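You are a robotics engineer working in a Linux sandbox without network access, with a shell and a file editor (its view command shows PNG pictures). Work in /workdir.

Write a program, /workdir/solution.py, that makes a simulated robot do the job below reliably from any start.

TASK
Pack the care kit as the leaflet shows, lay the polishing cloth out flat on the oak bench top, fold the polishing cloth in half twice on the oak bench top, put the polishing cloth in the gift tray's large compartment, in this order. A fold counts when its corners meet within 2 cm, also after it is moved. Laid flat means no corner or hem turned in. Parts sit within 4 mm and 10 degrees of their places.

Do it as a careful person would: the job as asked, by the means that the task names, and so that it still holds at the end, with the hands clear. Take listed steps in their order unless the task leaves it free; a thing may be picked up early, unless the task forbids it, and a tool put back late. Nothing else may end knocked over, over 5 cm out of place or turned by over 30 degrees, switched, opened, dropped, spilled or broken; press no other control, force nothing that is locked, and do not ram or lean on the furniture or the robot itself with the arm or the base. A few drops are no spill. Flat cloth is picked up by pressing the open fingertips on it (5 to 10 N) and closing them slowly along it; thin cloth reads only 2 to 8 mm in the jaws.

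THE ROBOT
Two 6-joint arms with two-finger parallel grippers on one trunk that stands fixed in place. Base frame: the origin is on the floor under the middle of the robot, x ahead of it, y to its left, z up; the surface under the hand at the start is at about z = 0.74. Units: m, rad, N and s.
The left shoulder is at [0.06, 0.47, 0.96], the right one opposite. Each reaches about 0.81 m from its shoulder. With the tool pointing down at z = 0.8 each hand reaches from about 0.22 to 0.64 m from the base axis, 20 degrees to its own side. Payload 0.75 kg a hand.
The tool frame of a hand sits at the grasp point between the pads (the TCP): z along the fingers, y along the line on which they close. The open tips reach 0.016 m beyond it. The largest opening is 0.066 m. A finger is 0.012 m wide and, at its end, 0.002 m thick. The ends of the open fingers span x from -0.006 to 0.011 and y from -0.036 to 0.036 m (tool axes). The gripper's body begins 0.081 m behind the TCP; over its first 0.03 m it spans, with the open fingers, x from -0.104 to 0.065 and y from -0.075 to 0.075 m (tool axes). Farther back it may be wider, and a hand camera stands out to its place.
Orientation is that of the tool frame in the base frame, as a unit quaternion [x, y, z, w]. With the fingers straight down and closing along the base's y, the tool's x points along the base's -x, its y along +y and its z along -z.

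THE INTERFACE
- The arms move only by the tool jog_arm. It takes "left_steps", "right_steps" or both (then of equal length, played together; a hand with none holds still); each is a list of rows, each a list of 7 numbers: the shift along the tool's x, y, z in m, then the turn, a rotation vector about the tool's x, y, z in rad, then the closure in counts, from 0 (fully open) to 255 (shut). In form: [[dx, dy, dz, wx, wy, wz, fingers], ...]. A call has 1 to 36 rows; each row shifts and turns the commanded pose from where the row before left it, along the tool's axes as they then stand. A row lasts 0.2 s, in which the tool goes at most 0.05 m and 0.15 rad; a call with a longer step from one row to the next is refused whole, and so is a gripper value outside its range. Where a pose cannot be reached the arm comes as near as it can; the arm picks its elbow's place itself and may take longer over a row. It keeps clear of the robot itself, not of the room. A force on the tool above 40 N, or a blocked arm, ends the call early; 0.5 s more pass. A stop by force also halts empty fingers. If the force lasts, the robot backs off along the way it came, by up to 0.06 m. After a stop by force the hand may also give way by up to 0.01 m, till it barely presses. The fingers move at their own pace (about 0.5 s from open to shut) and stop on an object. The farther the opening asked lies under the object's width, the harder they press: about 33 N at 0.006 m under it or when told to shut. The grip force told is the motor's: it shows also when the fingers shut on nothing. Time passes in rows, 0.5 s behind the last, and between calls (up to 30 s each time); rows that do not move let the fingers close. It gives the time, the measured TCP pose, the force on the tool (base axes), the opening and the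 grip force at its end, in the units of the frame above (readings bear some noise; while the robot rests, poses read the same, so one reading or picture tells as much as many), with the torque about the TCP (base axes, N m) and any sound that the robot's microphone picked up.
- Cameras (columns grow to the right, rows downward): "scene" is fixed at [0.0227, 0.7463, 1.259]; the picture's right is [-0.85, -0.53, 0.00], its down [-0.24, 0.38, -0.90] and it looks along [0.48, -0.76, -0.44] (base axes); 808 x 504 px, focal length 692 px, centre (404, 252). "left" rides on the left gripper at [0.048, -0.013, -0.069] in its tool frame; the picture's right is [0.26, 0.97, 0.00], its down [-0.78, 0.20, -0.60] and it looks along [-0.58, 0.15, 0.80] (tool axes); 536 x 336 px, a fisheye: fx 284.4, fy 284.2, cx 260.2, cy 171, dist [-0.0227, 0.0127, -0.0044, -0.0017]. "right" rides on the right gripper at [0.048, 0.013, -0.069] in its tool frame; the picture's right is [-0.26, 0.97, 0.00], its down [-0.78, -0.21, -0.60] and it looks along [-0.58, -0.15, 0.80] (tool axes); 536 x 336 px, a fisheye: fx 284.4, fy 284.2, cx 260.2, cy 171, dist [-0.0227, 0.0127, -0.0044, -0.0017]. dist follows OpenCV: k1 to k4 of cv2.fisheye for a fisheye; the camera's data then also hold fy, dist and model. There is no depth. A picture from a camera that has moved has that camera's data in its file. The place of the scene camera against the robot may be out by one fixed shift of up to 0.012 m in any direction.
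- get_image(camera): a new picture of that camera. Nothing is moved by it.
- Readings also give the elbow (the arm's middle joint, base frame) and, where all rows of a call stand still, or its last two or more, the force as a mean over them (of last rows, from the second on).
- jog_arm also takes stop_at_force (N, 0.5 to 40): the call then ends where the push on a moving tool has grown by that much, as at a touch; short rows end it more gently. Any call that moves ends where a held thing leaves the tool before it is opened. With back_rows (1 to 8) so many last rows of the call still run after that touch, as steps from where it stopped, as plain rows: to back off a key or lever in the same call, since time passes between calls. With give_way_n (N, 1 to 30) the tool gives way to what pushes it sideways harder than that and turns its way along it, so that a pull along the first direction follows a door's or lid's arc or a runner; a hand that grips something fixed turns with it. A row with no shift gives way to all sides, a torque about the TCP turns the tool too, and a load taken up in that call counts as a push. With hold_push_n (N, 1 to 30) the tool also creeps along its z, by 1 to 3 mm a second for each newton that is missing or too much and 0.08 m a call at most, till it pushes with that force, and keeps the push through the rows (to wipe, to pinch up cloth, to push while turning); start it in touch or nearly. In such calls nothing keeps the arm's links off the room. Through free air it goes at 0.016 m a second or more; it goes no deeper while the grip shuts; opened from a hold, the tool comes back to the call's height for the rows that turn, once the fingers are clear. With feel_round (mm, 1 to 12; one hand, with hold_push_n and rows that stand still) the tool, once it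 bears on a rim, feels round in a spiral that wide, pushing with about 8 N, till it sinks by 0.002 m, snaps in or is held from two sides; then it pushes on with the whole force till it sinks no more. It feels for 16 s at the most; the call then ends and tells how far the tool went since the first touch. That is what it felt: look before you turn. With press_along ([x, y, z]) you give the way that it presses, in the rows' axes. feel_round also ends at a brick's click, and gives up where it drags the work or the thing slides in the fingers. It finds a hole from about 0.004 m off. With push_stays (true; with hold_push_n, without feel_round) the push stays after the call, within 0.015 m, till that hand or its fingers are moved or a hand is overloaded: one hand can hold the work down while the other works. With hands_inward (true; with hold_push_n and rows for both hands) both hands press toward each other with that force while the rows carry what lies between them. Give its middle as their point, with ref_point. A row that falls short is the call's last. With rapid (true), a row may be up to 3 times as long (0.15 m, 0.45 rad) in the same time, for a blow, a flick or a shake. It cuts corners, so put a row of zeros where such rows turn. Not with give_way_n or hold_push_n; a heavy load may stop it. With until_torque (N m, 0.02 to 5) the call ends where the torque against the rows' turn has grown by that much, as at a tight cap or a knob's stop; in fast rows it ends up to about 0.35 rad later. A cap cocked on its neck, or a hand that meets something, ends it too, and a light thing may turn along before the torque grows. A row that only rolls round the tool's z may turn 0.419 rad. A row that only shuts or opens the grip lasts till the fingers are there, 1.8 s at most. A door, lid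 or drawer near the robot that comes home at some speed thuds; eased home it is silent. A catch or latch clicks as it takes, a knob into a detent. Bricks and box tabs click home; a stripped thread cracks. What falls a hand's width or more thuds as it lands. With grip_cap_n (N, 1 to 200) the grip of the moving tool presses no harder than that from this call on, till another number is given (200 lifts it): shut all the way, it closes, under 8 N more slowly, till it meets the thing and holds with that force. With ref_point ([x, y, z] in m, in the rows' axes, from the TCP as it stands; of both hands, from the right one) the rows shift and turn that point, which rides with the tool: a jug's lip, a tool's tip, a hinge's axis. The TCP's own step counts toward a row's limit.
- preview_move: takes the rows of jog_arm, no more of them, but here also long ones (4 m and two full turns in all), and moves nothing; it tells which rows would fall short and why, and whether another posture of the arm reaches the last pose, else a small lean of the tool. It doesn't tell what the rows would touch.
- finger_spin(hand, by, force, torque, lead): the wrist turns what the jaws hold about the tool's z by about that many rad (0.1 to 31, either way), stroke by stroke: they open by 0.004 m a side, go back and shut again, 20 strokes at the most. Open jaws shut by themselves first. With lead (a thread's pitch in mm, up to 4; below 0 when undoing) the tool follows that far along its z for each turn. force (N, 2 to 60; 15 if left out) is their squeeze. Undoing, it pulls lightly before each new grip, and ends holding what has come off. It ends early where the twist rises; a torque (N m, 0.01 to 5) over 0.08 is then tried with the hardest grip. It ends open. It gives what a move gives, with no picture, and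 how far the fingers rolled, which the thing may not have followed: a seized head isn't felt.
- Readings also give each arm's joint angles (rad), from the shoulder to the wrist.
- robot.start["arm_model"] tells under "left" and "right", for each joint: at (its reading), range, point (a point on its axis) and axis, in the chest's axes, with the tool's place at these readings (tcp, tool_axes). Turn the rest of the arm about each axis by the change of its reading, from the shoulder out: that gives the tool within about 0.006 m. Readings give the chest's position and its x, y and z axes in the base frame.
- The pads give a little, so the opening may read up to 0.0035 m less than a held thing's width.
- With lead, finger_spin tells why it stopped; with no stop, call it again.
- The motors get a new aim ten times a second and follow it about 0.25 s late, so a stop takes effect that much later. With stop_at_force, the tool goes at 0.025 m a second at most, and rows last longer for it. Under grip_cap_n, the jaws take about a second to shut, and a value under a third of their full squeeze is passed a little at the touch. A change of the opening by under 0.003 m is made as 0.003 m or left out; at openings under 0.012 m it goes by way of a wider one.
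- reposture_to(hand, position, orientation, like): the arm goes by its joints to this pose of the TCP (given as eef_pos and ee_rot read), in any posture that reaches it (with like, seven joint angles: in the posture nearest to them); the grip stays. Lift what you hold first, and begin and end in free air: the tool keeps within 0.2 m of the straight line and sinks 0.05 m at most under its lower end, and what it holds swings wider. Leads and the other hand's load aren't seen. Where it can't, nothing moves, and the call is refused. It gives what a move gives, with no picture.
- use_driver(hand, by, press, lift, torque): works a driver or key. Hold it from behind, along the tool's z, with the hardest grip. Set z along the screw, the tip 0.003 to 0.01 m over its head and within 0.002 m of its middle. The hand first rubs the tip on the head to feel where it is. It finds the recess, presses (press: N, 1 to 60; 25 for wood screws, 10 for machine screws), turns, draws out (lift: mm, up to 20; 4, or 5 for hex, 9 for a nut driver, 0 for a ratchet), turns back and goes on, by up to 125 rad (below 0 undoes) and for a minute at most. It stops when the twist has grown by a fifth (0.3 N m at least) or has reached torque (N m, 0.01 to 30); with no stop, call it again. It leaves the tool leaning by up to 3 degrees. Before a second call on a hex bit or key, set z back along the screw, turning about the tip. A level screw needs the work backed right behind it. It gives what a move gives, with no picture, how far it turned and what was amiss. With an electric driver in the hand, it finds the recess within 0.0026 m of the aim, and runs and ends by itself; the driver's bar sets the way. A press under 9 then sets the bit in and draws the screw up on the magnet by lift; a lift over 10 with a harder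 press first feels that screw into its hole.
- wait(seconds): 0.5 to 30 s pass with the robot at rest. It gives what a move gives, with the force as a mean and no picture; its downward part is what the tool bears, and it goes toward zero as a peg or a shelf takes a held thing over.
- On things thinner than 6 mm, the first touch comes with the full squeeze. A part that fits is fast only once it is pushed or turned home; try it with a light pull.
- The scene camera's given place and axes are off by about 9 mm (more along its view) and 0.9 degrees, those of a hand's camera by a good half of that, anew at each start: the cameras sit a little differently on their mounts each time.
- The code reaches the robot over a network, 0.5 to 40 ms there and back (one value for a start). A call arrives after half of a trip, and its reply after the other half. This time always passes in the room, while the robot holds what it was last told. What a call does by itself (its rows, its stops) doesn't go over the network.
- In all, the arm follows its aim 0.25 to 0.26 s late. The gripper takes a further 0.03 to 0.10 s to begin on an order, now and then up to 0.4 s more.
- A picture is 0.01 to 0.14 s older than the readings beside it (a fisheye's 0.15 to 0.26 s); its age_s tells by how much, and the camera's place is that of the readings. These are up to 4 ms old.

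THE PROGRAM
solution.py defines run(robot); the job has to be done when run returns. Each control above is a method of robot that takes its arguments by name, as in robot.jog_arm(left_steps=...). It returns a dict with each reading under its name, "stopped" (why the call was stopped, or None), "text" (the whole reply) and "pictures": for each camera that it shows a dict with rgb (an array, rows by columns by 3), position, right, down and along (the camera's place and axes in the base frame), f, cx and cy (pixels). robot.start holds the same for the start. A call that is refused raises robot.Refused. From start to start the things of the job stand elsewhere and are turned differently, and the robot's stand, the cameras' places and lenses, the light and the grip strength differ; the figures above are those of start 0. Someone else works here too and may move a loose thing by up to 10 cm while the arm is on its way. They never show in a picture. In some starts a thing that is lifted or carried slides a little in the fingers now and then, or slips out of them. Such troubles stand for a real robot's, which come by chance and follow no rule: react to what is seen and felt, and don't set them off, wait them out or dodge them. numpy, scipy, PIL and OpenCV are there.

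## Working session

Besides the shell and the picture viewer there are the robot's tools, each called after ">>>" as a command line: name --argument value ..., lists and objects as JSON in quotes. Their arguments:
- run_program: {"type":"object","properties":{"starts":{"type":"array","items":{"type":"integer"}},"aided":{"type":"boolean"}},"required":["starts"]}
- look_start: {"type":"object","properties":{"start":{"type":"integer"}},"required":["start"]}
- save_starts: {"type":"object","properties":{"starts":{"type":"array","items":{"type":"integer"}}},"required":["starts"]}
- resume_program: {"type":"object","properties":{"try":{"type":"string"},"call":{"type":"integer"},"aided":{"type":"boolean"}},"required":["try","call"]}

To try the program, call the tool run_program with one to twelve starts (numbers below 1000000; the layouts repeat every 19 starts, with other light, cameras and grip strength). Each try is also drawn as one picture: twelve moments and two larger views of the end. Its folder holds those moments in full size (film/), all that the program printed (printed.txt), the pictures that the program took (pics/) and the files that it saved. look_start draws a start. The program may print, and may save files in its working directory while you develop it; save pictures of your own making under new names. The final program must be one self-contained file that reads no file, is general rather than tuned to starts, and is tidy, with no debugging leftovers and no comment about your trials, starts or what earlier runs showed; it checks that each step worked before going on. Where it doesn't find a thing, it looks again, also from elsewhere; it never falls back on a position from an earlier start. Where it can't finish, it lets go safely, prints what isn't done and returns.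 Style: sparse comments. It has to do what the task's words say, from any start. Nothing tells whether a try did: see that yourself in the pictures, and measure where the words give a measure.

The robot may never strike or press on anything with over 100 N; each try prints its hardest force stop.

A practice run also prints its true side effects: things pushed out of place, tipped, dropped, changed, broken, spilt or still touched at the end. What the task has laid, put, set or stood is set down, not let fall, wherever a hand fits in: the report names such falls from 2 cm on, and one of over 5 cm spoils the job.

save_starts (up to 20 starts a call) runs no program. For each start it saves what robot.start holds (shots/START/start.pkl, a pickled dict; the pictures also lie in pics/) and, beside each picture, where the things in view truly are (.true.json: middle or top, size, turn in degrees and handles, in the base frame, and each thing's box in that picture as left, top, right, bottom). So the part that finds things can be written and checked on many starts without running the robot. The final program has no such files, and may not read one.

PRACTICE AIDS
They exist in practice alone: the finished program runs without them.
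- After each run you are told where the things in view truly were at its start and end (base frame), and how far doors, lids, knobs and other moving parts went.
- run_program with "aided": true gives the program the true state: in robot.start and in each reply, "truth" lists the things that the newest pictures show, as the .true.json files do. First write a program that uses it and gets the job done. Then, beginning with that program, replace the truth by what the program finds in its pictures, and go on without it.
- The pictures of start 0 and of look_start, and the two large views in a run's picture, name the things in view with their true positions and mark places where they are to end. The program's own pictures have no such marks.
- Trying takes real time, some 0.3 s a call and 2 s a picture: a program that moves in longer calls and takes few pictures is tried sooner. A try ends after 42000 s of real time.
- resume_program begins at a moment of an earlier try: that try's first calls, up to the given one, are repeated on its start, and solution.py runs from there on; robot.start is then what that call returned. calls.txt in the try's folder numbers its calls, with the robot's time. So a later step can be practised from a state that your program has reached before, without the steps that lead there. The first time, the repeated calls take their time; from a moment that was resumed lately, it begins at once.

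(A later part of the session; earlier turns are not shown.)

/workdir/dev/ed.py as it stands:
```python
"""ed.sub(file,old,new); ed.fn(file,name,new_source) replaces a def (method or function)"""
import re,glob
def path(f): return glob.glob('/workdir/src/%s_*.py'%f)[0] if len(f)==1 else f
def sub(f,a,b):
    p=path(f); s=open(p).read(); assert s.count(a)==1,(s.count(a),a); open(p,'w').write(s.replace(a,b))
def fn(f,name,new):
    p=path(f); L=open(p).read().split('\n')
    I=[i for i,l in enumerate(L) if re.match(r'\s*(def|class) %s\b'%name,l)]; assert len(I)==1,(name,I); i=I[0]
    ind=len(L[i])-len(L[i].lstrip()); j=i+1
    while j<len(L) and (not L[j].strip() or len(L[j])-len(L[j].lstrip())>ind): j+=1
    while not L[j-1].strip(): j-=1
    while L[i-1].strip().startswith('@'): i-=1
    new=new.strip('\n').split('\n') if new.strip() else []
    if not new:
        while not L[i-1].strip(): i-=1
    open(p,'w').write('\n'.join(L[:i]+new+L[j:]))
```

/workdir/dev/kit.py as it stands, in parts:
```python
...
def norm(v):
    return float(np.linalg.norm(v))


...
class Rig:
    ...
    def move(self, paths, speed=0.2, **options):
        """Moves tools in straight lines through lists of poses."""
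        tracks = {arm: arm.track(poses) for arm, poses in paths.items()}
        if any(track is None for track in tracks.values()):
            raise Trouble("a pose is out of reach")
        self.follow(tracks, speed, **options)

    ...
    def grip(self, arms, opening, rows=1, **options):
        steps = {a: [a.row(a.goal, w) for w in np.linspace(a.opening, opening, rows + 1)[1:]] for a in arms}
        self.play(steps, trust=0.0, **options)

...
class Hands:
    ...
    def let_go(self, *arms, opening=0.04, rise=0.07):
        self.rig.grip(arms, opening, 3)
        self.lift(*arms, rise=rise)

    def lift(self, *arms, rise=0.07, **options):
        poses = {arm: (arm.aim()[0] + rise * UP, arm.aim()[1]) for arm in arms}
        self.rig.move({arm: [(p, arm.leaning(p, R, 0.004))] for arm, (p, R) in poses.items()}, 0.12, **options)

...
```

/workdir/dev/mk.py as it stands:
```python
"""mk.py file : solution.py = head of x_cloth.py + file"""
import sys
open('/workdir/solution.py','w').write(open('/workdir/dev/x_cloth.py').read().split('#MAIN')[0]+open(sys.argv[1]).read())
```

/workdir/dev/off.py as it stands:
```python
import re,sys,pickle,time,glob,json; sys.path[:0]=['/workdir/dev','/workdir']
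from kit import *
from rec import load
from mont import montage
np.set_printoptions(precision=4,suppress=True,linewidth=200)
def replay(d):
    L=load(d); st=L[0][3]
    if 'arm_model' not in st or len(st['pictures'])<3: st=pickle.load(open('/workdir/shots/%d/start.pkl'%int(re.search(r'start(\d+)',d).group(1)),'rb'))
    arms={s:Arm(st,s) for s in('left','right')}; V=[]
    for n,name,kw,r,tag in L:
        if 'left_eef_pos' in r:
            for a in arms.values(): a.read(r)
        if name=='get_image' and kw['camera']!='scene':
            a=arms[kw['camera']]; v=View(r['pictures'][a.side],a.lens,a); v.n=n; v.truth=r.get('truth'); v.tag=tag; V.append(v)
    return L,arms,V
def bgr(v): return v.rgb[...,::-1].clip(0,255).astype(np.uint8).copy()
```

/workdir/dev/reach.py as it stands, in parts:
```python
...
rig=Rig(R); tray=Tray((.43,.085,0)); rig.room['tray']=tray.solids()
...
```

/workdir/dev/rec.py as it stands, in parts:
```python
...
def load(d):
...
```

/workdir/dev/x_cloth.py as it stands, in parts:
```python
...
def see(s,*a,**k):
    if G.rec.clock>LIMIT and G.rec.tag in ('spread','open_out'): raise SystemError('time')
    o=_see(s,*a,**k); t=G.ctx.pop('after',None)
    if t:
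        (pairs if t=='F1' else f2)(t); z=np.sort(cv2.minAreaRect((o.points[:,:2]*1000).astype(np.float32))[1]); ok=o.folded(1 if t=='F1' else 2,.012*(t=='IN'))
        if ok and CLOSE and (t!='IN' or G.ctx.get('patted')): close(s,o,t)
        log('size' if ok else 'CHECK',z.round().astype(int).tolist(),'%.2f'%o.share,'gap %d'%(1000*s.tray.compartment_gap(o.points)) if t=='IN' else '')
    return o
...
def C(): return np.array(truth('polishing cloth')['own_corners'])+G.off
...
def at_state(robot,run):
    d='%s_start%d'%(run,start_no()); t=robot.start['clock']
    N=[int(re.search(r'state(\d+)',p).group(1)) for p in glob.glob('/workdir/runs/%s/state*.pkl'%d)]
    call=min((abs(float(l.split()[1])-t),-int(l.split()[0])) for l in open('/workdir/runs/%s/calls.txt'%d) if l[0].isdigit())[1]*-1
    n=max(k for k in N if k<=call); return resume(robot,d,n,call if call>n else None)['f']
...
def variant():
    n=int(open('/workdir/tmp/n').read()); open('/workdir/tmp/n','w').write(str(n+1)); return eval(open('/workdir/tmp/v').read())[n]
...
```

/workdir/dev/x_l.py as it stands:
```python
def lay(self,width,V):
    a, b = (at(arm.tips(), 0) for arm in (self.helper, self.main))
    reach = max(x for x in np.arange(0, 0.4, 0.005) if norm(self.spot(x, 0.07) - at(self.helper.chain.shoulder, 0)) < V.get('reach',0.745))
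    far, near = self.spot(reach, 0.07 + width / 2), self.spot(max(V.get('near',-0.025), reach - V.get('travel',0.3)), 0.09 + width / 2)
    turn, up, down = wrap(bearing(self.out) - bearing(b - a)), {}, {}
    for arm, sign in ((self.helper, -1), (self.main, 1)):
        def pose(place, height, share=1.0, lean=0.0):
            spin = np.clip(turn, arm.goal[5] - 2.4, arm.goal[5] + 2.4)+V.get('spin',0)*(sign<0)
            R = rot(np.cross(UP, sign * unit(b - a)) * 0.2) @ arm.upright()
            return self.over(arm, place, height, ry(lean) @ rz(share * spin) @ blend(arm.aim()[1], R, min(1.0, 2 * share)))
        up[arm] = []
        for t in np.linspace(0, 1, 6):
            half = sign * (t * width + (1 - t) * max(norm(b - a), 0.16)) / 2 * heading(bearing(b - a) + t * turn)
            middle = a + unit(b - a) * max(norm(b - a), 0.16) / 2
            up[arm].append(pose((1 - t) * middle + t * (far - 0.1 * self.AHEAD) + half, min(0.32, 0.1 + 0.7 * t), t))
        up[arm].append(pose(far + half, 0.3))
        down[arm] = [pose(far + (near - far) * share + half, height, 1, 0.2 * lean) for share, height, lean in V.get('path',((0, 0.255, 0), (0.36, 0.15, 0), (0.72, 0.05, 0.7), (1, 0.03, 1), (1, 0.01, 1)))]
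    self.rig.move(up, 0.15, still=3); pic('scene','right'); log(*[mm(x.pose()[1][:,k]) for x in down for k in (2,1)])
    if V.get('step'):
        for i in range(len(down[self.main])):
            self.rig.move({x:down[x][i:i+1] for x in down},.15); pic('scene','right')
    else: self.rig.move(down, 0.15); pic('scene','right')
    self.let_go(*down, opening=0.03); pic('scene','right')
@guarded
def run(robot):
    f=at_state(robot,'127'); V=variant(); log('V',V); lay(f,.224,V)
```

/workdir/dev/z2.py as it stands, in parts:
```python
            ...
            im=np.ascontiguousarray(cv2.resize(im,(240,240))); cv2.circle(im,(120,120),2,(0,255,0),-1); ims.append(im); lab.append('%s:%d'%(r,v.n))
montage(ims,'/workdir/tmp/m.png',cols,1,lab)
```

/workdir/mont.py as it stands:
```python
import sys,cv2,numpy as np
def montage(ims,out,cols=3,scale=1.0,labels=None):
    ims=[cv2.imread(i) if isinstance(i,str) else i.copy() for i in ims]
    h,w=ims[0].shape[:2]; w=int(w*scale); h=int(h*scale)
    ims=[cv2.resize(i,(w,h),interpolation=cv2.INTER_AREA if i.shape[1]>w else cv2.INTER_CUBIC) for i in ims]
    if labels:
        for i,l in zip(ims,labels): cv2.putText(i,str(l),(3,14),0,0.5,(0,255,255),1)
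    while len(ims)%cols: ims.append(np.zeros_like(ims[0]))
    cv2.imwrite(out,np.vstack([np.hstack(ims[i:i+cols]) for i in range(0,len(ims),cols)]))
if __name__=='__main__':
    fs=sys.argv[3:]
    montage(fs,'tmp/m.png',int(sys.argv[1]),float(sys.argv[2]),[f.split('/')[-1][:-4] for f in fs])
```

```bash
cd /workdir/dev; cat ../runs/128*/log.txt ../runs/129*/log.txt | cut -c1-170
```

```text
  85    0  V {'step': 1, 'path': ((0, 0.27, 0), (0, 0.255, 0), (0.12, 0.22, 0), (0.36, 0.15, 0), (0.72, 0.05, 0.7), (1, 0.03, 1), (1, 0.01, 1))}
  88  177  pic [541, -99, 294] [540, -319, 305] [[569,-311,35],[527,-91,53],[536,-82,281],[540,-339,295]] 0.14
  88  177  [479, -775, -412] [857, 312, 410] [0, 218, -976] [-994, 109, 24]
  91  178  pic [541, -97, 268] [541, -319, 274] [[568,-304,3],[522,-92,27],[535,-80,256],[541,-339,263]] 0.13
  94  178  pic [541, -97, 258] [541, -320, 258] [[568,-301,1],[527,-90,15],[535,-80,246],[541,-341,247]] 0.13
  97  180  pic [506, -99, 222] [507, -324, 223] [[574,-302,2],[511,-93,1],[499,-81,214],[507,-344,213]] 0.19
 100  182  pic [436, -105, 154] [436, -330, 154] [[577,-302,1],[512,-93,1],[430,-85,151],[435,-351,144]] 0.41
 103  184  pic [329, -112, 53] [328, -337, 51] [[579,-304,1],[512,-92,1],[328,-93,55],[326,-360,44]] 0.76
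 106  185  pic [245, -117, 30] [246, -342, 34] [[509,-340,1],[487,-71,1],[242,-98,35],[244,-365,27]] 0.89
 109  186  pic [243, -116, 12] [240, -342, 10] [[509,-340,1],[487,-71,1],[241,-97,16],[238,-365,6]] 0.91
 113  189  pic [244, -115, 74] [243, -342, 81] [[507,-341,1],[487,-71,1],[234,-89,-24],[226,-352,4]] 0.93
  85    0  V {'step': 1, 'path': ((0, 0.27, 0), (0, 0.255, 0), (0.12, 0.22, 0), (0.36, 0.15, 0), (0.72, 0.05, 0.7), (1, 0.03, 1), (1, 0.01, 1))}
  88  170  pic [540, -98, 286] [541, -319, 306] [[524,-369,54],[535,-111,32],[533,-84,278],[536,-343,307]] 0.11
  88  170  [476, -767, -431] [864, 313, 395] [-2, 228, -974] [-999, 52, 14]
  91  171  pic [542, -98, 263] [544, -321, 272] [[527,-364,20],[550,-104,6],[535,-84,258],[539,-345,274]] 0.10
  94  172  pic [542, -97, 254] [544, -320, 257] [[529,-358,4],[535,-98,1],[535,-83,249],[538,-344,258]] 0.11
  97  174  pic [509, -97, 222] [507, -321, 222] [[535,-361,1],[543,-92,1],[502,-83,220],[502,-344,224]] 0.17
 100  175  pic [437, -102, 152] [436, -328, 154] [[537,-362,1],[544,-94,1],[432,-89,155],[430,-350,157]] 0.42
 103  177  pic [331, -109, 52] [328, -334, 51] [[543,-362,1],[544,-95,1],[329,-97,59],[323,-356,55]] 0.79
 106  179  pic [246, -116, 30] [246, -341, 33] [[470,-390,1],[494,-122,1],[246,-105,40],[241,-362,38]] 0.87
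 109  180  pic [243, -115, 10] [242, -342, 11] [[465,-392,1],[492,-124,1],[241,-101,17],[236,-362,16]] 0.87
 113  183  pic [244, -113, 74] [244, -340, 82] [[462,-393,1],[493,-124,1],[227,-87,9],[191,-352,1]] 0.98
```

```bash
cd /workdir/dev; cat > z3.py <<'EOF'
"""z3.py cols scale cam x0,x1,y0,y1 RUNGLOB... : all pictures of one camera, cropped"""
from off import *
ims=[];lab=[]; x0,x1,y0,y1=map(int,sys.argv[4].split(','))
for g in sys.argv[5:]:
    g,*sl=g.split(':')
    for d in sorted(glob.glob('/workdir/runs/%s*'%g)):
        P=[(n,r['pictures'][sys.argv[3]]) for n,name,kw,r,tag in load(d) if name=='get_image' and kw['camera']==sys.argv[3]]
        for n,p in ([P[int(i)] for i in sl[0].split(',')] if sl else P):
            ims.append((255*(p['rgb'][y0:y1,x0:x1,::-1]/255)**.75).astype(np.uint8)); lab.append('%s:%d'%(d.split('/')[-1].replace('start',''),n))
montage(ims,'/workdir/tmp/m.png',int(sys.argv[1]),float(sys.argv[2]),lab)
EOF
python3 z3.py 5 1.1 scene 380,660,30,290 128:0,2,3,4,5 129:0,2,3,4,5
```

```text
(no output)
```

View /workdir/tmp/m.png

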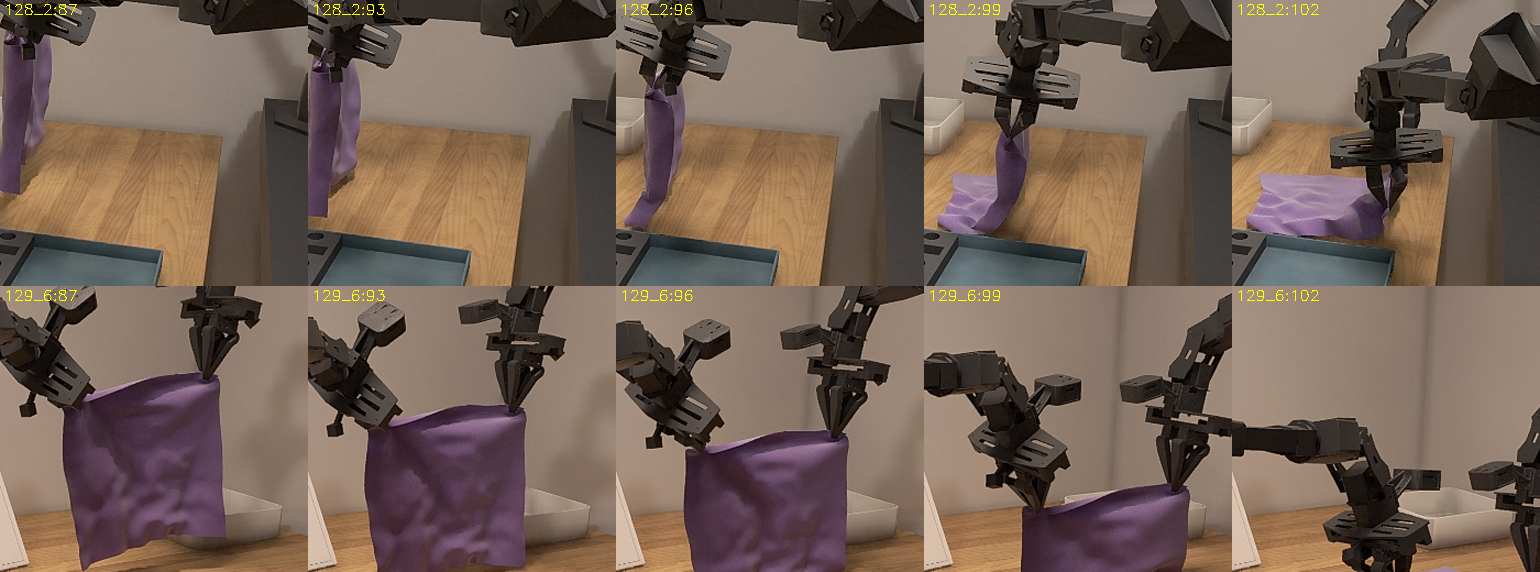

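```bash
cd /workdir/dev; echo "[{},{},dict(path=((0,.28,0),(.12,.262,0),(.3,.235,0),(.45,.205,0),(.68,.14,0),(.9,.055,.7),(1,.03,1),(1,.01,1)))]+[dict(path=((0,.28,0),(.12,.262,0),(.3,.235,0),(.45,.205,0),(.68,.14,0),(.9,.055,.7),(1,.03,1),(1,.01,1)))]" > ../tmp/v; echo 0 > ../tmp/n
```

```text
(no output)
```

>>> resume_program --try "127_start2" --call 85 --aided true

```text
start 2: the program ran to its end; ended at 184 s after 10 calls; force stops 0; side effects: care basket was pushed out of place; picture: runs/130_start2/film.png
truly, at the start (base frame, m): silver dip jar middle [0.404, 0.24, 0.772], turned 163.0 degrees; gem wash bottle middle [0.562, 0.265, 0.786], turned -90.0 degrees; rouge stick middle [0.507, 0.265, 0.78], turned -90.0 degrees; polish stick middle [0.352, 0.351, 0.75], turned -180.0 degrees; buffing block middle [0.305, 0.242, 0.771], turned -4.0 degrees; polishing cloth middle [0.484, -0.341, 0.759], its own corners [[0.559, -0.238, 0.781], [0.382, -0.275, 0.745], [0.4, -0.434, 0.745], [0.576, -0.387, 0.747]], 41% lying open; oak bench top top [0.645, 0.085, 0.74], turned -90.0 degrees; gift tray's large compartment top [0.396, 0.085, 0.745], turned -90.0 degrees; gift tray middle [0.43, 0.085, 0.753], turned -90.0 degrees; care goods board middle [0.44, 0.265, 0.744], turned -90.0 degrees; small basket middle [0.48, -0.34, 0.77], turned -84.0 degrees
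truly, at the end (base frame, m): silver dip jar middle [0.404, 0.24, 0.772], turned 163.0 degrees; gem wash bottle middle [0.562, 0.265, 0.786], turned -90.0 degrees; rouge stick middle [0.507, 0.265, 0.78], turned -90.0 degrees; polish stick middle [0.352, 0.351, 0.75], turned -180.0 degrees; buffing block middle [0.305, 0.242, 0.771], turned -4.0 degrees; polishing cloth middle [0.361, -0.213, 0.742], its own corners [[0.513, -0.342, 0.741], [0.485, -0.091, 0.741], [0.224, -0.091, 0.747], [0.235, -0.356, 0.749]], 95% lying open; oak bench top top [0.645, 0.085, 0.74], turned -90.0 degrees; gift tray's large compartment top [0.396, 0.085, 0.745], turned -90.0 degrees; gift tray middle [0.43, 0.085, 0.753], turned -90.0 degrees; care goods board middle [0.44, 0.265, 0.744], turned -90.0 degrees
```

>>> resume_program --try "127_start6" --call 85 --aided true

```text
start 6: the program ran to its end; ended at 178 s after 10 calls; force stops 0; side effects: care basket was pushed out of place; picture: runs/131_start6/film.png
truly, at the start (base frame, m): silver dip jar middle [0.398, 0.268, 0.772], turned -91.0 degrees; gem wash bottle middle [0.582, 0.235, 0.757], turned -102.0 degrees; rouge stick middle [0.452, 0.318, 0.772], turned 114.0 degrees; polish stick middle [0.323, 0.208, 0.768], turned 129.0 degrees; buffing block middle [0.283, 0.32, 0.768], turned -52.0 degrees; polishing cloth middle [0.525, -0.379, 0.759], its own corners [[0.608, -0.282, 0.781], [0.429, -0.306, 0.745], [0.435, -0.466, 0.745], [0.614, -0.431, 0.747]], 40% lying open; oak bench top top [0.595, 0.085, 0.74], turned -90.0 degrees; gift tray's large compartment top [0.346, 0.085, 0.745], turned -90.0 degrees; gift tray middle [0.38, 0.085, 0.753], turned -90.0 degrees; care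 goods board middle [0.394, 0.268, 0.744], turned -91.0 degrees; care kit leaflet middle [0.736, 0.131, 0.873], turned -79.0 degrees; small basket middle [0.522, -0.378, 0.77], turned -88.0 degrees
truly, at the end (base frame, m): silver dip jar middle [0.398, 0.268, 0.772], turned -91.0 degrees; gem wash bottle middle [0.582, 0.235, 0.757], turned -102.0 degrees; rouge stick middle [0.452, 0.318, 0.772], turned 114.0 degrees; polish stick middle [0.323, 0.208, 0.768], turned 129.0 degrees; buffing block middle [0.283, 0.32, 0.768], turned -52.0 degrees; polishing cloth middle [0.351, -0.232, 0.742], its own corners [[0.473, -0.387, 0.741], [0.5, -0.117, 0.741], [0.237, -0.093, 0.762], [0.27, -0.353, 0.749]], 87% lying open; oak bench top top [0.595, 0.085, 0.74], turned -90.0 degrees; gift tray's large compartment top [0.346, 0.085, 0.745], turned -90.0 degrees; gift tray middle [0.38, 0.085, 0.753], turned -90.0 degrees; care goods board middle [0.394, 0.268, 0.744], turned -91.0 degrees
```

>>> resume_program --try "127_start2" --call 85 --aided true

```text
start 2: the program ran to its end; ended at 184 s after 10 calls; force stops 0; side effects: care basket was pushed out of place; picture: runs/132_start2/film.png
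truly, at the start (base frame, m): silver dip jar middle [0.404, 0.24, 0.772], turned 163.0 degrees; gem wash bottle middle [0.562, 0.265, 0.786], turned -90.0 degrees; rouge stick middle [0.507, 0.265, 0.78], turned -90.0 degrees; polish stick middle [0.352, 0.351, 0.75], turned -180.0 degrees; buffing block middle [0.305, 0.242, 0.771], turned -4.0 degrees; polishing cloth middle [0.484, -0.341, 0.759], its own corners [[0.559, -0.238, 0.781], [0.382, -0.275, 0.745], [0.4, -0.434, 0.745], [0.576, -0.387, 0.747]], 41% lying open; oak bench top top [0.645, 0.085, 0.74], turned -90.0 degrees; gift tray's large compartment top [0.396, 0.085, 0.745], turned -90.0 degrees; gift tray middle [0.43, 0.085, 0.753], turned -90.0 degrees; care goods board middle [0.44, 0.265, 0.744], turned -90.0 degrees; small basket middle [0.48, -0.34, 0.77], turned -84.0 degrees
truly, at the end (base frame, m): silver dip jar middle [0.404, 0.24, 0.772], turned 163.0 degrees; gem wash bottle middle [0.562, 0.265, 0.786], turned -90.0 degrees; rouge stick middle [0.507, 0.265, 0.78], turned -90.0 degrees; polish stick middle [0.352, 0.351, 0.75], turned -180.0 degrees; buffing block middle [0.305, 0.242, 0.771], turned -4.0 degrees; polishing cloth middle [0.353, -0.211, 0.744], its own corners [[0.512, -0.327, 0.741], [0.43, -0.091, 0.741], [0.236, -0.087, 0.732], [0.234, -0.356, 0.749]], 86% lying open; oak bench top top [0.645, 0.085, 0.74], turned -90.0 degrees; gift tray's large compartment top [0.396, 0.085, 0.745], turned -90.0 degrees; gift tray middle [0.43, 0.085, 0.753], turned -90.0 degrees; care goods board middle [0.44, 0.265, 0.744], turned -90.0 degrees
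```

>>> resume_program --try "127_start6" --call 85 --aided true

```text
start 6: the program ran to its end; ended at 178 s after 10 calls; force stops 0; side effects: care basket was pushed out of place; picture: runs/133_start6/film.png
truly, at the start (base frame, m): silver dip jar middle [0.398, 0.268, 0.772], turned -91.0 degrees; gem wash bottle middle [0.582, 0.235, 0.757], turned -102.0 degrees; rouge stick middle [0.452, 0.318, 0.772], turned 114.0 degrees; polish stick middle [0.323, 0.208, 0.768], turned 129.0 degrees; buffing block middle [0.283, 0.32, 0.768], turned -52.0 degrees; polishing cloth middle [0.525, -0.379, 0.759], its own corners [[0.608, -0.282, 0.781], [0.429, -0.306, 0.745], [0.435, -0.466, 0.745], [0.614, -0.431, 0.747]], 40% lying open; oak bench top top [0.595, 0.085, 0.74], turned -90.0 degrees; gift tray's large compartment top [0.346, 0.085, 0.745], turned -90.0 degrees; gift tray middle [0.38, 0.085, 0.753], turned -90.0 degrees; care goods board middle [0.394, 0.268, 0.744], turned -91.0 degrees; care kit leaflet middle [0.736, 0.131, 0.873], turned -79.0 degrees; small basket middle [0.522, -0.378, 0.77], turned -88.0 degrees
truly, at the end (base frame, m): silver dip jar middle [0.398, 0.268, 0.772], turned -91.0 degrees; gem wash bottle middle [0.582, 0.235, 0.757], turned -102.0 degrees; rouge stick middle [0.452, 0.318, 0.772], turned 114.0 degrees; polish stick middle [0.323, 0.208, 0.768], turned 129.0 degrees; buffing block middle [0.283, 0.32, 0.768], turned -52.0 degrees; polishing cloth middle [0.349, -0.233, 0.743], its own corners [[0.474, -0.385, 0.741], [0.498, -0.118, 0.741], [0.23, -0.096, 0.758], [0.27, -0.356, 0.749]], 86% lying open; oak bench top top [0.595, 0.085, 0.74], turned -90.0 degrees; gift tray's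 large compartment top [0.346, 0.085, 0.745], turned -90.0 degrees; gift tray middle [0.38, 0.085, 0.753], turned -90.0 degrees; care goods board middle [0.394, 0.268, 0.744], turned -91.0 degrees
```

```bash
cd /workdir/dev; cat ../runs/13[0-3]*/log.txt | grep pic | cut -c1-170; python3 z3.py 4 .7 right 0,536,0,336 '13[0-3]:1,2'
```

```text
  88  177  pic [540, -98, 292] [540, -318, 305] [[564,-315,34],[509,-104,49],[535,-81,279],[540,-339,295]] 0.14
  91  181  pic [246, -115, 8] [246, -338, 15] [[514,-343,1],[487,-93,1],[243,-97,13],[243,-361,10]] 0.91
  95  184  pic [243, -115, 74] [244, -340, 83] [[514,-343,1],[486,-92,1],[225,-92,7],[236,-357,9]] 0.95
  88  170  pic [541, -98, 287] [541, -319, 305] [[525,-369,54],[531,-110,34],[534,-84,279],[536,-343,307]] 0.11
  91  174  pic [247, -114, 10] [248, -337, 14] [[474,-388,1],[498,-117,1],[245,-100,18],[243,-358,19]] 0.88
  95  177  pic [243, -111, 66] [245, -340, 83] [[471,-387,1],[498,-117,1],[235,-93,22],[268,-353,9]] 0.87
  88  177  pic [540, -98, 292] [540, -319, 305] [[566,-316,35],[511,-102,49],[534,-82,279],[540,-339,295]] 0.14
  91  181  pic [247, -116, 9] [245, -339, 15] [[513,-328,1],[431,-93,1],[244,-97,14],[243,-362,9]] 0.82
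  95  184  pic [244, -115, 73] [244, -340, 83] [[513,-328,1],[431,-92,1],[237,-88,-8],[235,-357,9]] 0.86
  88  170  pic [541, -98, 287] [541, -319, 305] [[525,-369,54],[531,-110,34],[534,-84,279],[536,-343,307]] 0.11
  91  174  pic [247, -115, 8] [247, -338, 14] [[474,-385,1],[497,-119,1],[243,-97,11],[242,-358,19]] 0.88
  95  177  pic [243, -111, 67] [245, -340, 83] [[472,-385,1],[496,-118,1],[228,-96,18],[268,-356,9]] 0.86
```

View /workdir/tmp/m.png

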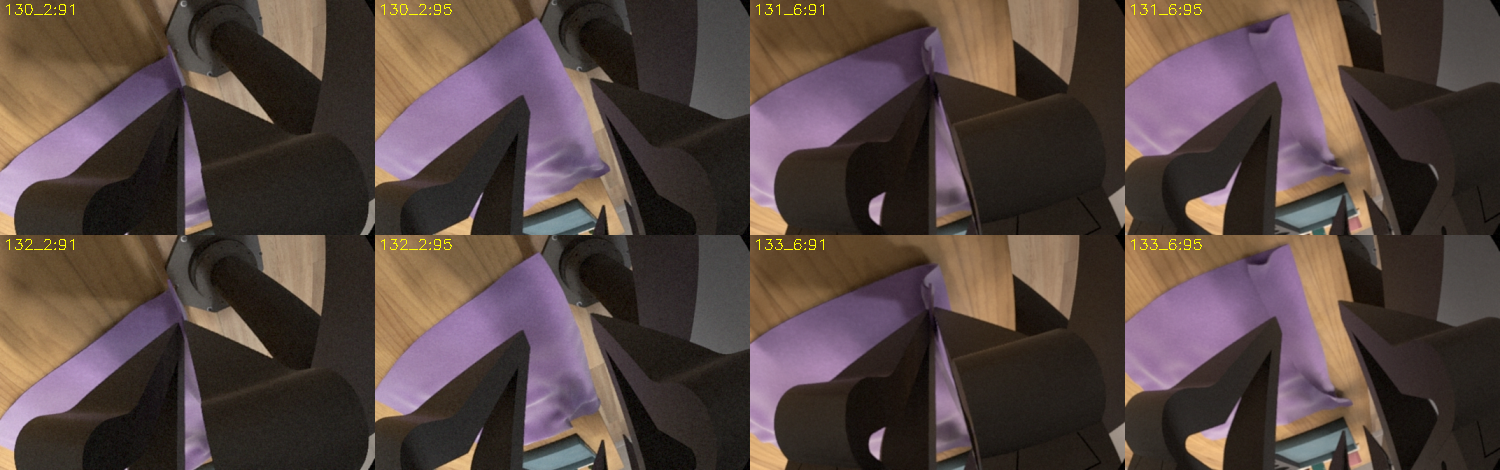

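```bash
cd /workdir/dev; python3 - <<'EOF'
from ed import *
sub('x_l.py',"    self.let_go(*down, opening=0.03); pic('scene','right')","""    if 'wipe' in V:
        w,*path=V['wipe']; self.rig.grip(list(down),w,2)
        self.rig.move({x:[(x.aim()[0]-d*self.AHEAD+h*UP,x.aim()[1]) for d,h in path] for x in down},.06); self.lift(*down,rise=.04)
    else: self.let_go(*down, opening=0.03)
    pic('scene','right')""")
sub('x_l.py',"still=3); pic('scene','right');","still=V.get('still',3)); V.get('nopic') or pic('scene','right');")
EOF
python3 mk.py x_l.py
echo "[dict(wipe=(.014,(.022,0),(.024,.03))),dict(wipe=(.014,(.022,0),(.024,.03)),spin=-.4),dict(wipe=(.014,(.022,0),(.024,.03)),still=15),dict(wipe=(.014,(.022,0),(.024,.03)),path=((0,.2,0),(.15,.15,0),(.6,.05,.7),(1,.03,1),(1,.01,1)))]" > ../tmp/v; echo 0 > ../tmp/n
```

```text
(no output)
```

>>> resume_program --try "127_start6" --call 85 --aided true

```text
start 6: the program ran to its end; ended at 179 s after 11 calls; force stops 0; side effects: care basket was pushed out of place; picture: runs/134_start6/film.png
truly, at the start (base frame, m): silver dip jar middle [0.398, 0.268, 0.772], turned -91.0 degrees; gem wash bottle middle [0.582, 0.235, 0.757], turned -102.0 degrees; rouge stick middle [0.452, 0.318, 0.772], turned 114.0 degrees; polish stick middle [0.323, 0.208, 0.768], turned 129.0 degrees; buffing block middle [0.283, 0.32, 0.768], turned -52.0 degrees; polishing cloth middle [0.525, -0.379, 0.759], its own corners [[0.608, -0.282, 0.781], [0.429, -0.306, 0.745], [0.435, -0.466, 0.745], [0.614, -0.431, 0.747]], 40% lying open; oak bench top top [0.595, 0.085, 0.74], turned -90.0 degrees; gift tray's large compartment top [0.346, 0.085, 0.745], turned -90.0 degrees; gift tray middle [0.38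, 0.085, 0.753], turned -90.0 degrees; care goods board middle [0.394, 0.268, 0.744], turned -91.0 degrees; care kit leaflet middle [0.736, 0.131, 0.873], turned -79.0 degrees; small basket middle [0.522, -0.378, 0.77], turned -88.0 degrees
truly, at the end (base frame, m): silver dip jar middle [0.398, 0.268, 0.772], turned -91.0 degrees; gem wash bottle middle [0.582, 0.235, 0.757], turned -102.0 degrees; rouge stick middle [0.452, 0.318, 0.772], turned 114.0 degrees; polish stick middle [0.323, 0.208, 0.768], turned 129.0 degrees; buffing block middle [0.283, 0.32, 0.768], turned -52.0 degrees; polishing cloth middle [0.334, -0.227, 0.742], its own corners [[0.471, -0.374, 0.741], [0.483, -0.104, 0.741], [0.209, -0.095, 0.752], [0.199, -0.353, 0.742]], 98% lying open; oak bench top top [0.595, 0.085, 0.74], turned -90.0 degrees; gift tray's large compartment top [0.346, 0.085, 0.745], turned -90.0 degrees; gift tray middle [0.38, 0.085, 0.753], turned -90.0 degrees; care goods board middle [0.394, 0.268, 0.744], turned -91.0 degrees
```

>>> resume_program --try "127_start2" --call 85 --aided true

```text
start 2: the program ran to its end; ended at 185 s after 11 calls; force stops 0; side effects: care basket was pushed out of place; picture: runs/135_start2/film.png
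truly, at the start (base frame, m): silver dip jar middle [0.404, 0.24, 0.772], turned 163.0 degrees; gem wash bottle middle [0.562, 0.265, 0.786], turned -90.0 degrees; rouge stick middle [0.507, 0.265, 0.78], turned -90.0 degrees; polish stick middle [0.352, 0.351, 0.75], turned -180.0 degrees; buffing block middle [0.305, 0.242, 0.771], turned -4.0 degrees; polishing cloth middle [0.484, -0.341, 0.759], its own corners [[0.559, -0.238, 0.781], [0.382, -0.275, 0.745], [0.4, -0.434, 0.745], [0.576, -0.387, 0.747]], 41% lying open; oak bench top top [0.645, 0.085, 0.74], turned -90.0 degrees; gift tray's large compartment top [0.396, 0.085, 0.745], turned -90.0 degrees; gift tray middle [0.43, 0.085, 0.753], turned -90.0 degrees; care goods board middle [0.44, 0.265, 0.744], turned -90.0 degrees; small basket middle [0.48, -0.34, 0.77], turned -84.0 degrees
truly, at the end (base frame, m): silver dip jar middle [0.404, 0.24, 0.772], turned 163.0 degrees; gem wash bottle middle [0.562, 0.265, 0.786], turned -90.0 degrees; rouge stick middle [0.507, 0.265, 0.78], turned -90.0 degrees; polish stick middle [0.352, 0.351, 0.75], turned -180.0 degrees; buffing block middle [0.305, 0.242, 0.771], turned -4.0 degrees; polishing cloth middle [0.355, -0.207, 0.741], its own corners [[0.512, -0.33, 0.741], [0.479, -0.062, 0.741], [0.232, -0.093, 0.715], [0.234, -0.354, 0.749]], 94% lying open; oak bench top top [0.645, 0.085, 0.74], turned -90.0 degrees; gift tray's large compartment top [0.396, 0.085, 0.745], turned -90.0 degrees; gift tray middle [0.43, 0.085, 0.753], turned -90.0 degrees; care goods board middle [0.44, 0.265, 0.744], turned -90.0 degrees
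```

>>> resume_program --try "127_start2" --call 85 --aided true

```text
start 2: the program ran to its end; ended at 188 s after 12 calls; force stops 0; side effects: care basket was pushed out of place; picture: runs/136_start2/film.png
truly, at the start (base frame, m): silver dip jar middle [0.404, 0.24, 0.772], turned 163.0 degrees; gem wash bottle middle [0.562, 0.265, 0.786], turned -90.0 degrees; rouge stick middle [0.507, 0.265, 0.78], turned -90.0 degrees; polish stick middle [0.352, 0.351, 0.75], turned -180.0 degrees; buffing block middle [0.305, 0.242, 0.771], turned -4.0 degrees; polishing cloth middle [0.484, -0.341, 0.759], its own corners [[0.559, -0.238, 0.781], [0.382, -0.275, 0.745], [0.4, -0.434, 0.745], [0.576, -0.387, 0.747]], 41% lying open; oak bench top top [0.645, 0.085, 0.74], turned -90.0 degrees; gift tray's large compartment top [0.396, 0.085, 0.745], turned -90.0 degrees; gift tray middle [0.43, 0.085, 0.753], turned -90.0 degrees; care goods board middle [0.44, 0.265, 0.744], turned -90.0 degrees; small basket middle [0.48, -0.34, 0.77], turned -84.0 degrees
truly, at the end (base frame, m): silver dip jar middle [0.404, 0.24, 0.772], turned 163.0 degrees; gem wash bottle middle [0.562, 0.265, 0.786], turned -90.0 degrees; rouge stick middle [0.507, 0.265, 0.78], turned -90.0 degrees; polish stick middle [0.352, 0.351, 0.75], turned -180.0 degrees; buffing block middle [0.305, 0.242, 0.771], turned -4.0 degrees; polishing cloth middle [0.359, -0.212, 0.741], its own corners [[0.514, -0.34, 0.741], [0.475, -0.085, 0.741], [0.231, -0.093, 0.714], [0.237, -0.359, 0.75]], 95% lying open; oak bench top top [0.645, 0.085, 0.74], turned -90.0 degrees; gift tray's large compartment top [0.396, 0.085, 0.745], turned -90.0 degrees; gift tray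 middle [0.43, 0.085, 0.753], turned -90.0 degrees; care goods board middle [0.44, 0.265, 0.744], turned -90.0 degrees
```

```bash
cd /workdir/dev; cat ../runs/13[4-6]*/log.txt | grep -v " V " | cut -c1-170; python3 z3.py 3 .8 right 0,536,0,336 '13[4-6]:0,2'
```

```text
  88  170  pic [541, -98, 287] [541, -319, 305] [[525,-369,54],[531,-110,34],[534,-84,279],[536,-343,307]] 0.11
  88  170  [481, -767, -424] [860, 318, 400] [-2, 228, -974] [-998, 56, 15]
  91  174  pic [247, -114, 10] [248, -337, 14] [[474,-388,1],[498,-117,1],[245,-100,18],[243,-358,19]] 0.88
  96  178  pic [220, -113, 73] [220, -340, 82] [[469,-374,1],[481,-104,1],[207,-95,12],[197,-353,2]] 0.98
  88  177  pic [541, -99, 294] [540, -318, 306] [[565,-317,36],[505,-101,51],[545,-80,287],[540,-339,296]] 0.14
  88  177  [445, -808, -387] [718, 64, 693] [4, 224, -975] [-994, 109, 21]
  91  181  pic [244, -114, 10] [246, -338, 15] [[514,-331,1],[480,-63,1],[246,-95,13],[244,-361,10]] 0.91
  96  185  pic [218, -115, 76] [219, -341, 82] [[513,-331,1],[480,-63,1],[233,-94,-25],[235,-355,9]] 0.94
  89  180  pic [541, -98, 292] [540, -318, 305] [[568,-313,34],[506,-98,50],[535,-81,280],[540,-339,295]] 0.13
  89  180  [479, -771, -419] [858, 310, 410] [2, 223, -975] [-994, 105, 22]
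  92  184  pic [246, -117, 9] [246, -338, 14] [[514,-342,1],[479,-86,1],[243,-98,13],[243,-362,9]] 0.91
  97  188  pic [219, -116, 78] [219, -341, 82] [[515,-341,1],[476,-86,1],[232,-94,-26],[238,-360,10]] 0.95
```

View /workdir/tmp/m.png

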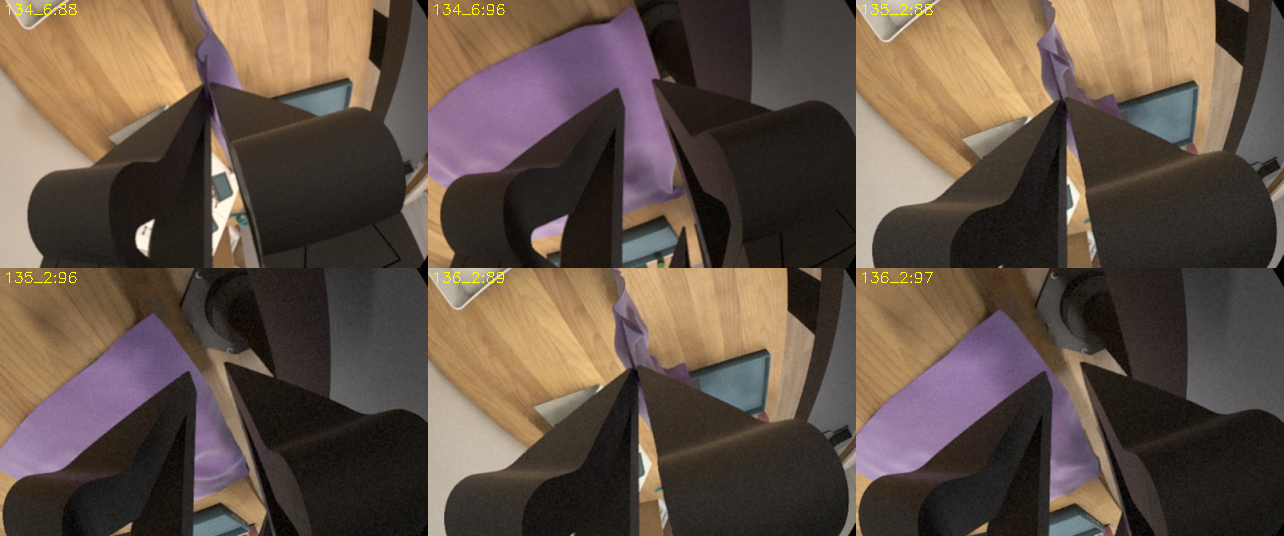

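```bash
cd /workdir/dev; python3 - <<'EOF'
from ed import *
sub('x_l.py',"lay(f,.224,V)\n","""lay(f,.224,V)
    for st in V.get('then',()):
        o=f.see(); eval(st); pic('right')
""")
sub('x_l.py',"    pic('scene','right')\n@","    pic('scene','right'); self.last_seen=near+.12*self.AHEAD\n@")
EOF
python3 mk.py x_l.py
echo "[dict(then=['f.tow(o,o.centre+.2*f.out+.02*f.AHEAD)','f.tow(o,o.centre-.18*f.out+.12*f.AHEAD)','f.drag(f.main,at(C()[1],0),at(C()[1],0)+.05*unit(f.out-f.AHEAD))'])]" > ../tmp/v; echo 0 > ../tmp/n
```

```text
(no output)
```

>>> resume_program --try "127_start2" --call 85 --aided true

```text
start 2: the program ran to its end; ended at 254 s after 49 calls; force stops 0; side effects: care basket was pushed out of place; picture: runs/137_start2/film.png
truly, at the start (base frame, m): silver dip jar middle [0.404, 0.24, 0.772], turned 163.0 degrees; gem wash bottle middle [0.562, 0.265, 0.786], turned -90.0 degrees; rouge stick middle [0.507, 0.265, 0.78], turned -90.0 degrees; polish stick middle [0.352, 0.351, 0.75], turned -180.0 degrees; buffing block middle [0.305, 0.242, 0.771], turned -4.0 degrees; polishing cloth middle [0.484, -0.341, 0.759], its own corners [[0.559, -0.238, 0.781], [0.382, -0.275, 0.745], [0.4, -0.434, 0.745], [0.576, -0.387, 0.747]], 41% lying open; oak bench top top [0.645, 0.085, 0.74], turned -90.0 degrees; gift tray's large compartment top [0.396, 0.085, 0.745], turned -90.0 degrees; gift tray middle [0.43, 0.085, 0.753], turned -90.0 degrees; care goods board middle [0.44, 0.265, 0.744], turned -90.0 degrees; small basket middle [0.48, -0.34, 0.77], turned -84.0 degrees
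truly, at the end (base frame, m): silver dip jar middle [0.404, 0.24, 0.772], turned 163.0 degrees; gem wash bottle middle [0.562, 0.265, 0.786], turned -90.0 degrees; rouge stick middle [0.507, 0.265, 0.78], turned -90.0 degrees; polish stick middle [0.352, 0.351, 0.75], turned -180.0 degrees; buffing block middle [0.305, 0.242, 0.771], turned -4.0 degrees; polishing cloth middle [0.495, -0.226, 0.742], its own corners [[0.642, -0.363, 0.741], [0.628, -0.098, 0.741], [0.36, -0.096, 0.744], [0.366, -0.367, 0.749]], 98% lying open; oak bench top top [0.645, 0.085, 0.74], turned -90.0 degrees; gift tray's large compartment top [0.396, 0.085, 0.745], turned -90.0 degrees; gift tray middle [0.43, 0.085, 0.753], turned -90.0 degrees; care kit leaflet middle [0.791, 0.133, 0.873], turned -92.0 degrees; care goods board middle [0.44, 0.265, 0.744], turned -90.0 degrees; small basket middle [0.719, -0.478, 0.77], turned -90.0 degrees; teal t-shirt middle [0.627, 0.63, 0.766], its own corners (two of the hem, then the upper outer ends) [[0.604, 0.685, 0.746], [0.651, 0.66, 0.742], [0.593, 0.621, 0.741], [0.773, 0.632, 0.747]], the middle of its top edge [0.665, 0.591, 0.742], 20% lying open
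```

```bash
cd /workdir/dev; cat ../runs/137*/log.txt | grep -v " V " | cut -c1-170
```

```text
  88  177  pic [539, -98, 291] [539, -318, 306] [[570,-313,36],[520,-97,51],[534,-81,279],[539,-339,295]] 0.14
  88  177  [476, -771, -423] [860, 307, 407] [-4, 224, -975] [-994, 108, 29]
  91  181  pic [246, -117, 9] [247, -339, 14] [[516,-343,1],[483,-70,1],[243,-98,17],[245,-362,9]] 0.88
  95  184  pic [243, -115, 74] [244, -340, 83] [[516,-343,1],[484,-70,1],[225,-92,-1],[238,-358,9]] 0.93
 104  200  see@95  share 0.88 c[361, -220] short 22  w30.4/65.9 [[516,-343,1],[484,-70,1],[225,-92,-1],[238,-358,9]] 0.93
 109  212  tow@104   w30.4/12.1 [[537,-533,1],[514,-263,1],[241,-281,5],[260,-551,9]] 0.98
 110  212  pic [324, 423, 273] [390, -509, 76] [[537,-533,1],[514,-263,1],[241,-281,5],[260,-551,9]] 0.98
 116  222  see@110  share 0.93 c[378, -404] short 15  w30.4/65.9 [[537,-533,1],[514,-263,1],[241,-281,5],[260,-551,9]] 0.98
 121  234  tow@116   w30.4/12.1 [[643,-364,1],[637,-90,1],[360,-97,4],[367,-368,9]] 1.00
 122  234  pic [324, 423, 273] [564, -125, 67] [[643,-364,1],[637,-90,1],[360,-97,4],[367,-368,9]] 1.00
 128  243  see@122  share 0.94 c[495, -227] short 11  w30.4/65.9 [[643,-364,1],[637,-90,1],[360,-97,4],[367,-368,9]] 1.00
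 134  254  pic [324, 423, 273] [604, -123, 52] [[643,-364,1],[629,-99,1],[361,-97,4],[367,-368,9]] 0.98
```

```bash
cd /workdir/dev; cat > x_t.py <<'EOF'
def e(): c=C(); log('edges',[int(276-1000*norm(c[i]-c[(i+1)%4])) for i in range(4)])
@guarded
def run(robot):
    V=variant(); f=at_state(robot,V[0]); log('V',V); rig=f.rig
    for st in V[1:]:
        o=f.see(); exec(st,globals(),locals()); pic('right'); e()
EOF
python3 mk.py x_t.py
echo "[(r,'f.tow(o,o.centre+.2*f.out+.02*f.AHEAD)','f.tow(o,o.centre-.18*f.out+.12*f.AHEAD)') for r in ('127','117','116')]" > ../tmp/v; echo 0 > ../tmp/n; grep -m1 " tow@" ../runs/{127_start2,117_start18,116_start9}/log.txt | cut -c1-100
```

```text
../runs/127_start2/log.txt: 103  210      tow@98   w30.4/12.1 [[600,-354,1],[578,-95,1],[335,-74,1],
../runs/117_start18/log.txt: 103  216      tow@98   w30.2/11.4 [[609,-350,1],[593,-87,1],[336,-76,2]
../runs/116_start9/log.txt: 108  232      tow@103   w30.5/12.0 [[601,-347,1],[559,-86,1],[322,-80,1]
```

>>> resume_program --try "127_start2" --call 89 --aided true

```text
start 2: the program ran to its end; ended at 234 s after 27 calls; force stops 0; side effects: care basket was pushed out of place; picture: runs/138_start2/film.png
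truly, at the start (base frame, m): silver dip jar middle [0.404, 0.24, 0.772], turned 163.0 degrees; gem wash bottle middle [0.562, 0.265, 0.786], turned -90.0 degrees; rouge stick middle [0.507, 0.265, 0.78], turned -90.0 degrees; polish stick middle [0.352, 0.351, 0.75], turned -180.0 degrees; buffing block middle [0.305, 0.242, 0.771], turned -4.0 degrees; polishing cloth middle [0.484, -0.341, 0.759], its own corners [[0.559, -0.238, 0.781], [0.382, -0.275, 0.745], [0.4, -0.434, 0.745], [0.576, -0.387, 0.747]], 41% lying open; oak bench top top [0.645, 0.085, 0.74], turned -90.0 degrees; gift tray's large compartment top [0.396, 0.085, 0.745], turned -90.0 degrees; gift tray middle [0.43, 0.085, 0.753], turned -90.0 degrees; care goods board middle [0.44, 0.265, 0.744], turned -90.0 degrees; small basket middle [0.48, -0.34, 0.77], turned -84.0 degrees
truly, at the end (base frame, m): silver dip jar middle [0.404, 0.24, 0.772], turned 163.0 degrees; gem wash bottle middle [0.562, 0.265, 0.786], turned -90.0 degrees; rouge stick middle [0.507, 0.265, 0.78], turned -90.0 degrees; polish stick middle [0.352, 0.351, 0.75], turned -180.0 degrees; buffing block middle [0.305, 0.242, 0.771], turned -4.0 degrees; polishing cloth middle [0.494, -0.225, 0.742], its own corners [[0.641, -0.361, 0.741], [0.617, -0.105, 0.741], [0.358, -0.098, 0.741], [0.365, -0.367, 0.75]], 98% lying open; oak bench top top [0.645, 0.085, 0.74], turned -90.0 degrees; gift tray's large compartment top [0.396, 0.085, 0.745], turned -90.0 degrees; gift tray middle [0.43, 0.085, 0.753], turned -90.0 degrees; care kit leaflet middle [0.791, 0.133, 0.873], turned -92.0 degrees; care goods board middle [0.44, 0.265, 0.744], turned -90.0 degrees; small basket middle [0.719, -0.478, 0.77], turned -90.0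 degrees; teal t-shirt middle [0.627, 0.63, 0.766], its own corners (two of the hem, then the upper outer ends) [[0.604, 0.685, 0.746], [0.651, 0.66, 0.742], [0.593, 0.621, 0.741], [0.773, 0.632, 0.747]], the middle of its top edge [0.665, 0.591, 0.742], 20% lying open
```

>>> resume_program --try "117_start18" --call 98 --aided true

```text
start 18: the program ran to its end; ended at 257 s after 26 calls; force stops 0; side effects: care basket was pushed out of place; picture: runs/139_start18/film.png
truly, at the start (base frame, m): silver dip jar middle [0.404, 0.25, 0.772], turned -83.0 degrees; gem wash bottle middle [0.462, 0.25, 0.786], turned 39.0 degrees; rouge stick middle [0.344, 0.35, 0.75], turned -1.0 degrees; polish stick middle [0.411, 0.314, 0.772], turned 106.0 degrees; buffing block middle [0.3, 0.213, 0.764], turned 91.0 degrees; polishing cloth middle [0.632, -0.434, 0.759], its own corners [[0.709, -0.332, 0.781], [0.531, -0.367, 0.745], [0.547, -0.526, 0.745], [0.723, -0.481, 0.747]], 41% lying open; oak bench top top [0.645, 0.085, 0.74], turned -90.0 degrees; gift tray's large compartment top [0.396, 0.085, 0.745], turned -90.0 degrees; care goods board middle [0.44, 0.265, 0.744], turned -90.0 degrees; gift tray middle [0.43, 0.085, 0.753], turned -90.0 degrees
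truly, at the end (base frame, m): silver dip jar middle [0.404, 0.25, 0.772], turned -83.0 degrees; gem wash bottle middle [0.462, 0.25, 0.786], turned 39.0 degrees; rouge stick middle [0.344, 0.35, 0.75], turned -1.0 degrees; polish stick middle [0.411, 0.314, 0.772], turned 106.0 degrees; buffing block middle [0.3, 0.213, 0.764], turned 91.0 degrees; polishing cloth middle [0.5, -0.231, 0.742], its own corners [[0.625, -0.379, 0.741], [0.633, -0.115, 0.741], [0.372, -0.095, 0.742], [0.361, -0.363, 0.746]], 98% lying open; oak bench top top [0.645, 0.085, 0.74], turned -90.0 degrees; gift tray's large compartment top [0.396, 0.085, 0.745], turned -90.0 degrees; gift tray middle [0.43, 0.085, 0.753], turned -90.0 degrees; care goods board middle [0.44, 0.265, 0.744], turned -90.0 degrees; small basket middle [0.72, -0.478, 0.77], turned -91.0 degrees; care kit leaflet middle [0.777, 0.204, 0.873], turned -95.0 degrees; teal t-shirt middle [0.627, 0.63, 0.766], its own corners (two of the hem, then the upper outer ends) [[0.604, 0.685, 0.746], [0.651, 0.66, 0.742], [0.593, 0.621, 0.741], [0.773, 0.632, 0.747]], the middle of its top edge [0.665, 0.591, 0.742], 20% lying open
```

>>> resume_program --try "116_start9" --call 103 --aided true

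```text
start 9: the program ran to its end; ended at 265 s after 24 calls; force stops 0; side effects: care basket was pushed out of place; picture: runs/140_start9/film.png
truly, at the start (base frame, m): silver dip jar middle [0.3, 0.265, 0.772], turned 167.0 degrees; gem wash bottle middle [0.578, 0.233, 0.786], turned 119.0 degrees; rouge stick middle [0.497, 0.294, 0.78], turned 12.0 degrees; polish stick middle [0.57, 0.353, 0.75], turned 1.0 degrees; buffing block middle [0.378, 0.333, 0.751], turned -90.0 degrees; polishing cloth middle [0.506, -0.325, 0.759], its own corners [[0.587, -0.226, 0.781], [0.408, -0.253, 0.745], [0.416, -0.413, 0.745], [0.595, -0.376, 0.747]], 40% lying open; oak bench top top [0.645, 0.085, 0.74], turned -90.0 degrees; gift tray's large compartment top [0.395, 0.085, 0.745], turned -90.0 degrees; gift tray middle [0.43, 0.085, 0.753], turned -90.0 degrees; care goods board middle [0.44, 0.265, 0.744], turned -90.0 degrees; small basket middle [0.502, -0.324, 0.77], turned -87.0 degrees; care kit leaflet middle [0.78, 0.054, 0.873], turned -105.0 degrees
truly, at the end (base frame, m): silver dip jar middle [0.3, 0.265, 0.772], turned 167.0 degrees; gem wash bottle middle [0.578, 0.233, 0.786], turned 119.0 degrees; rouge stick middle [0.497, 0.294, 0.78], turned 12.0 degrees; polish stick middle [0.57, 0.353, 0.75], turned 1.0 degrees; buffing block middle [0.378, 0.333, 0.751], turned -90.0 degrees; polishing cloth middle [0.498, -0.23, 0.742], its own corners [[0.642, -0.369, 0.741], [0.62, -0.105, 0.741], [0.36, -0.104, 0.741], [0.368, -0.372, 0.744]], 99% lying open; oak bench top top [0.645, 0.085, 0.74], turned -90.0 degrees; gift tray's large compartment top [0.395, 0.085, 0.745], turned -90.0 degrees; gift tray middle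 [0.43, 0.085, 0.753], turned -90.0 degrees; care kit leaflet middle [0.78, 0.054, 0.873], turned -105.0 degrees; care goods board middle [0.44, 0.265, 0.744], turned -90.0 degrees; small basket middle [0.719, -0.477, 0.77], turned -91.0 degrees; teal t-shirt middle [0.627, 0.631, 0.766], its own corners (two of the hem, then the upper outer ends) [[0.604, 0.686, 0.746], [0.65, 0.66, 0.742], [0.593, 0.621, 0.741], [0.773, 0.632, 0.747]], the middle of its top edge [0.665, 0.591, 0.742], 20% lying open
```

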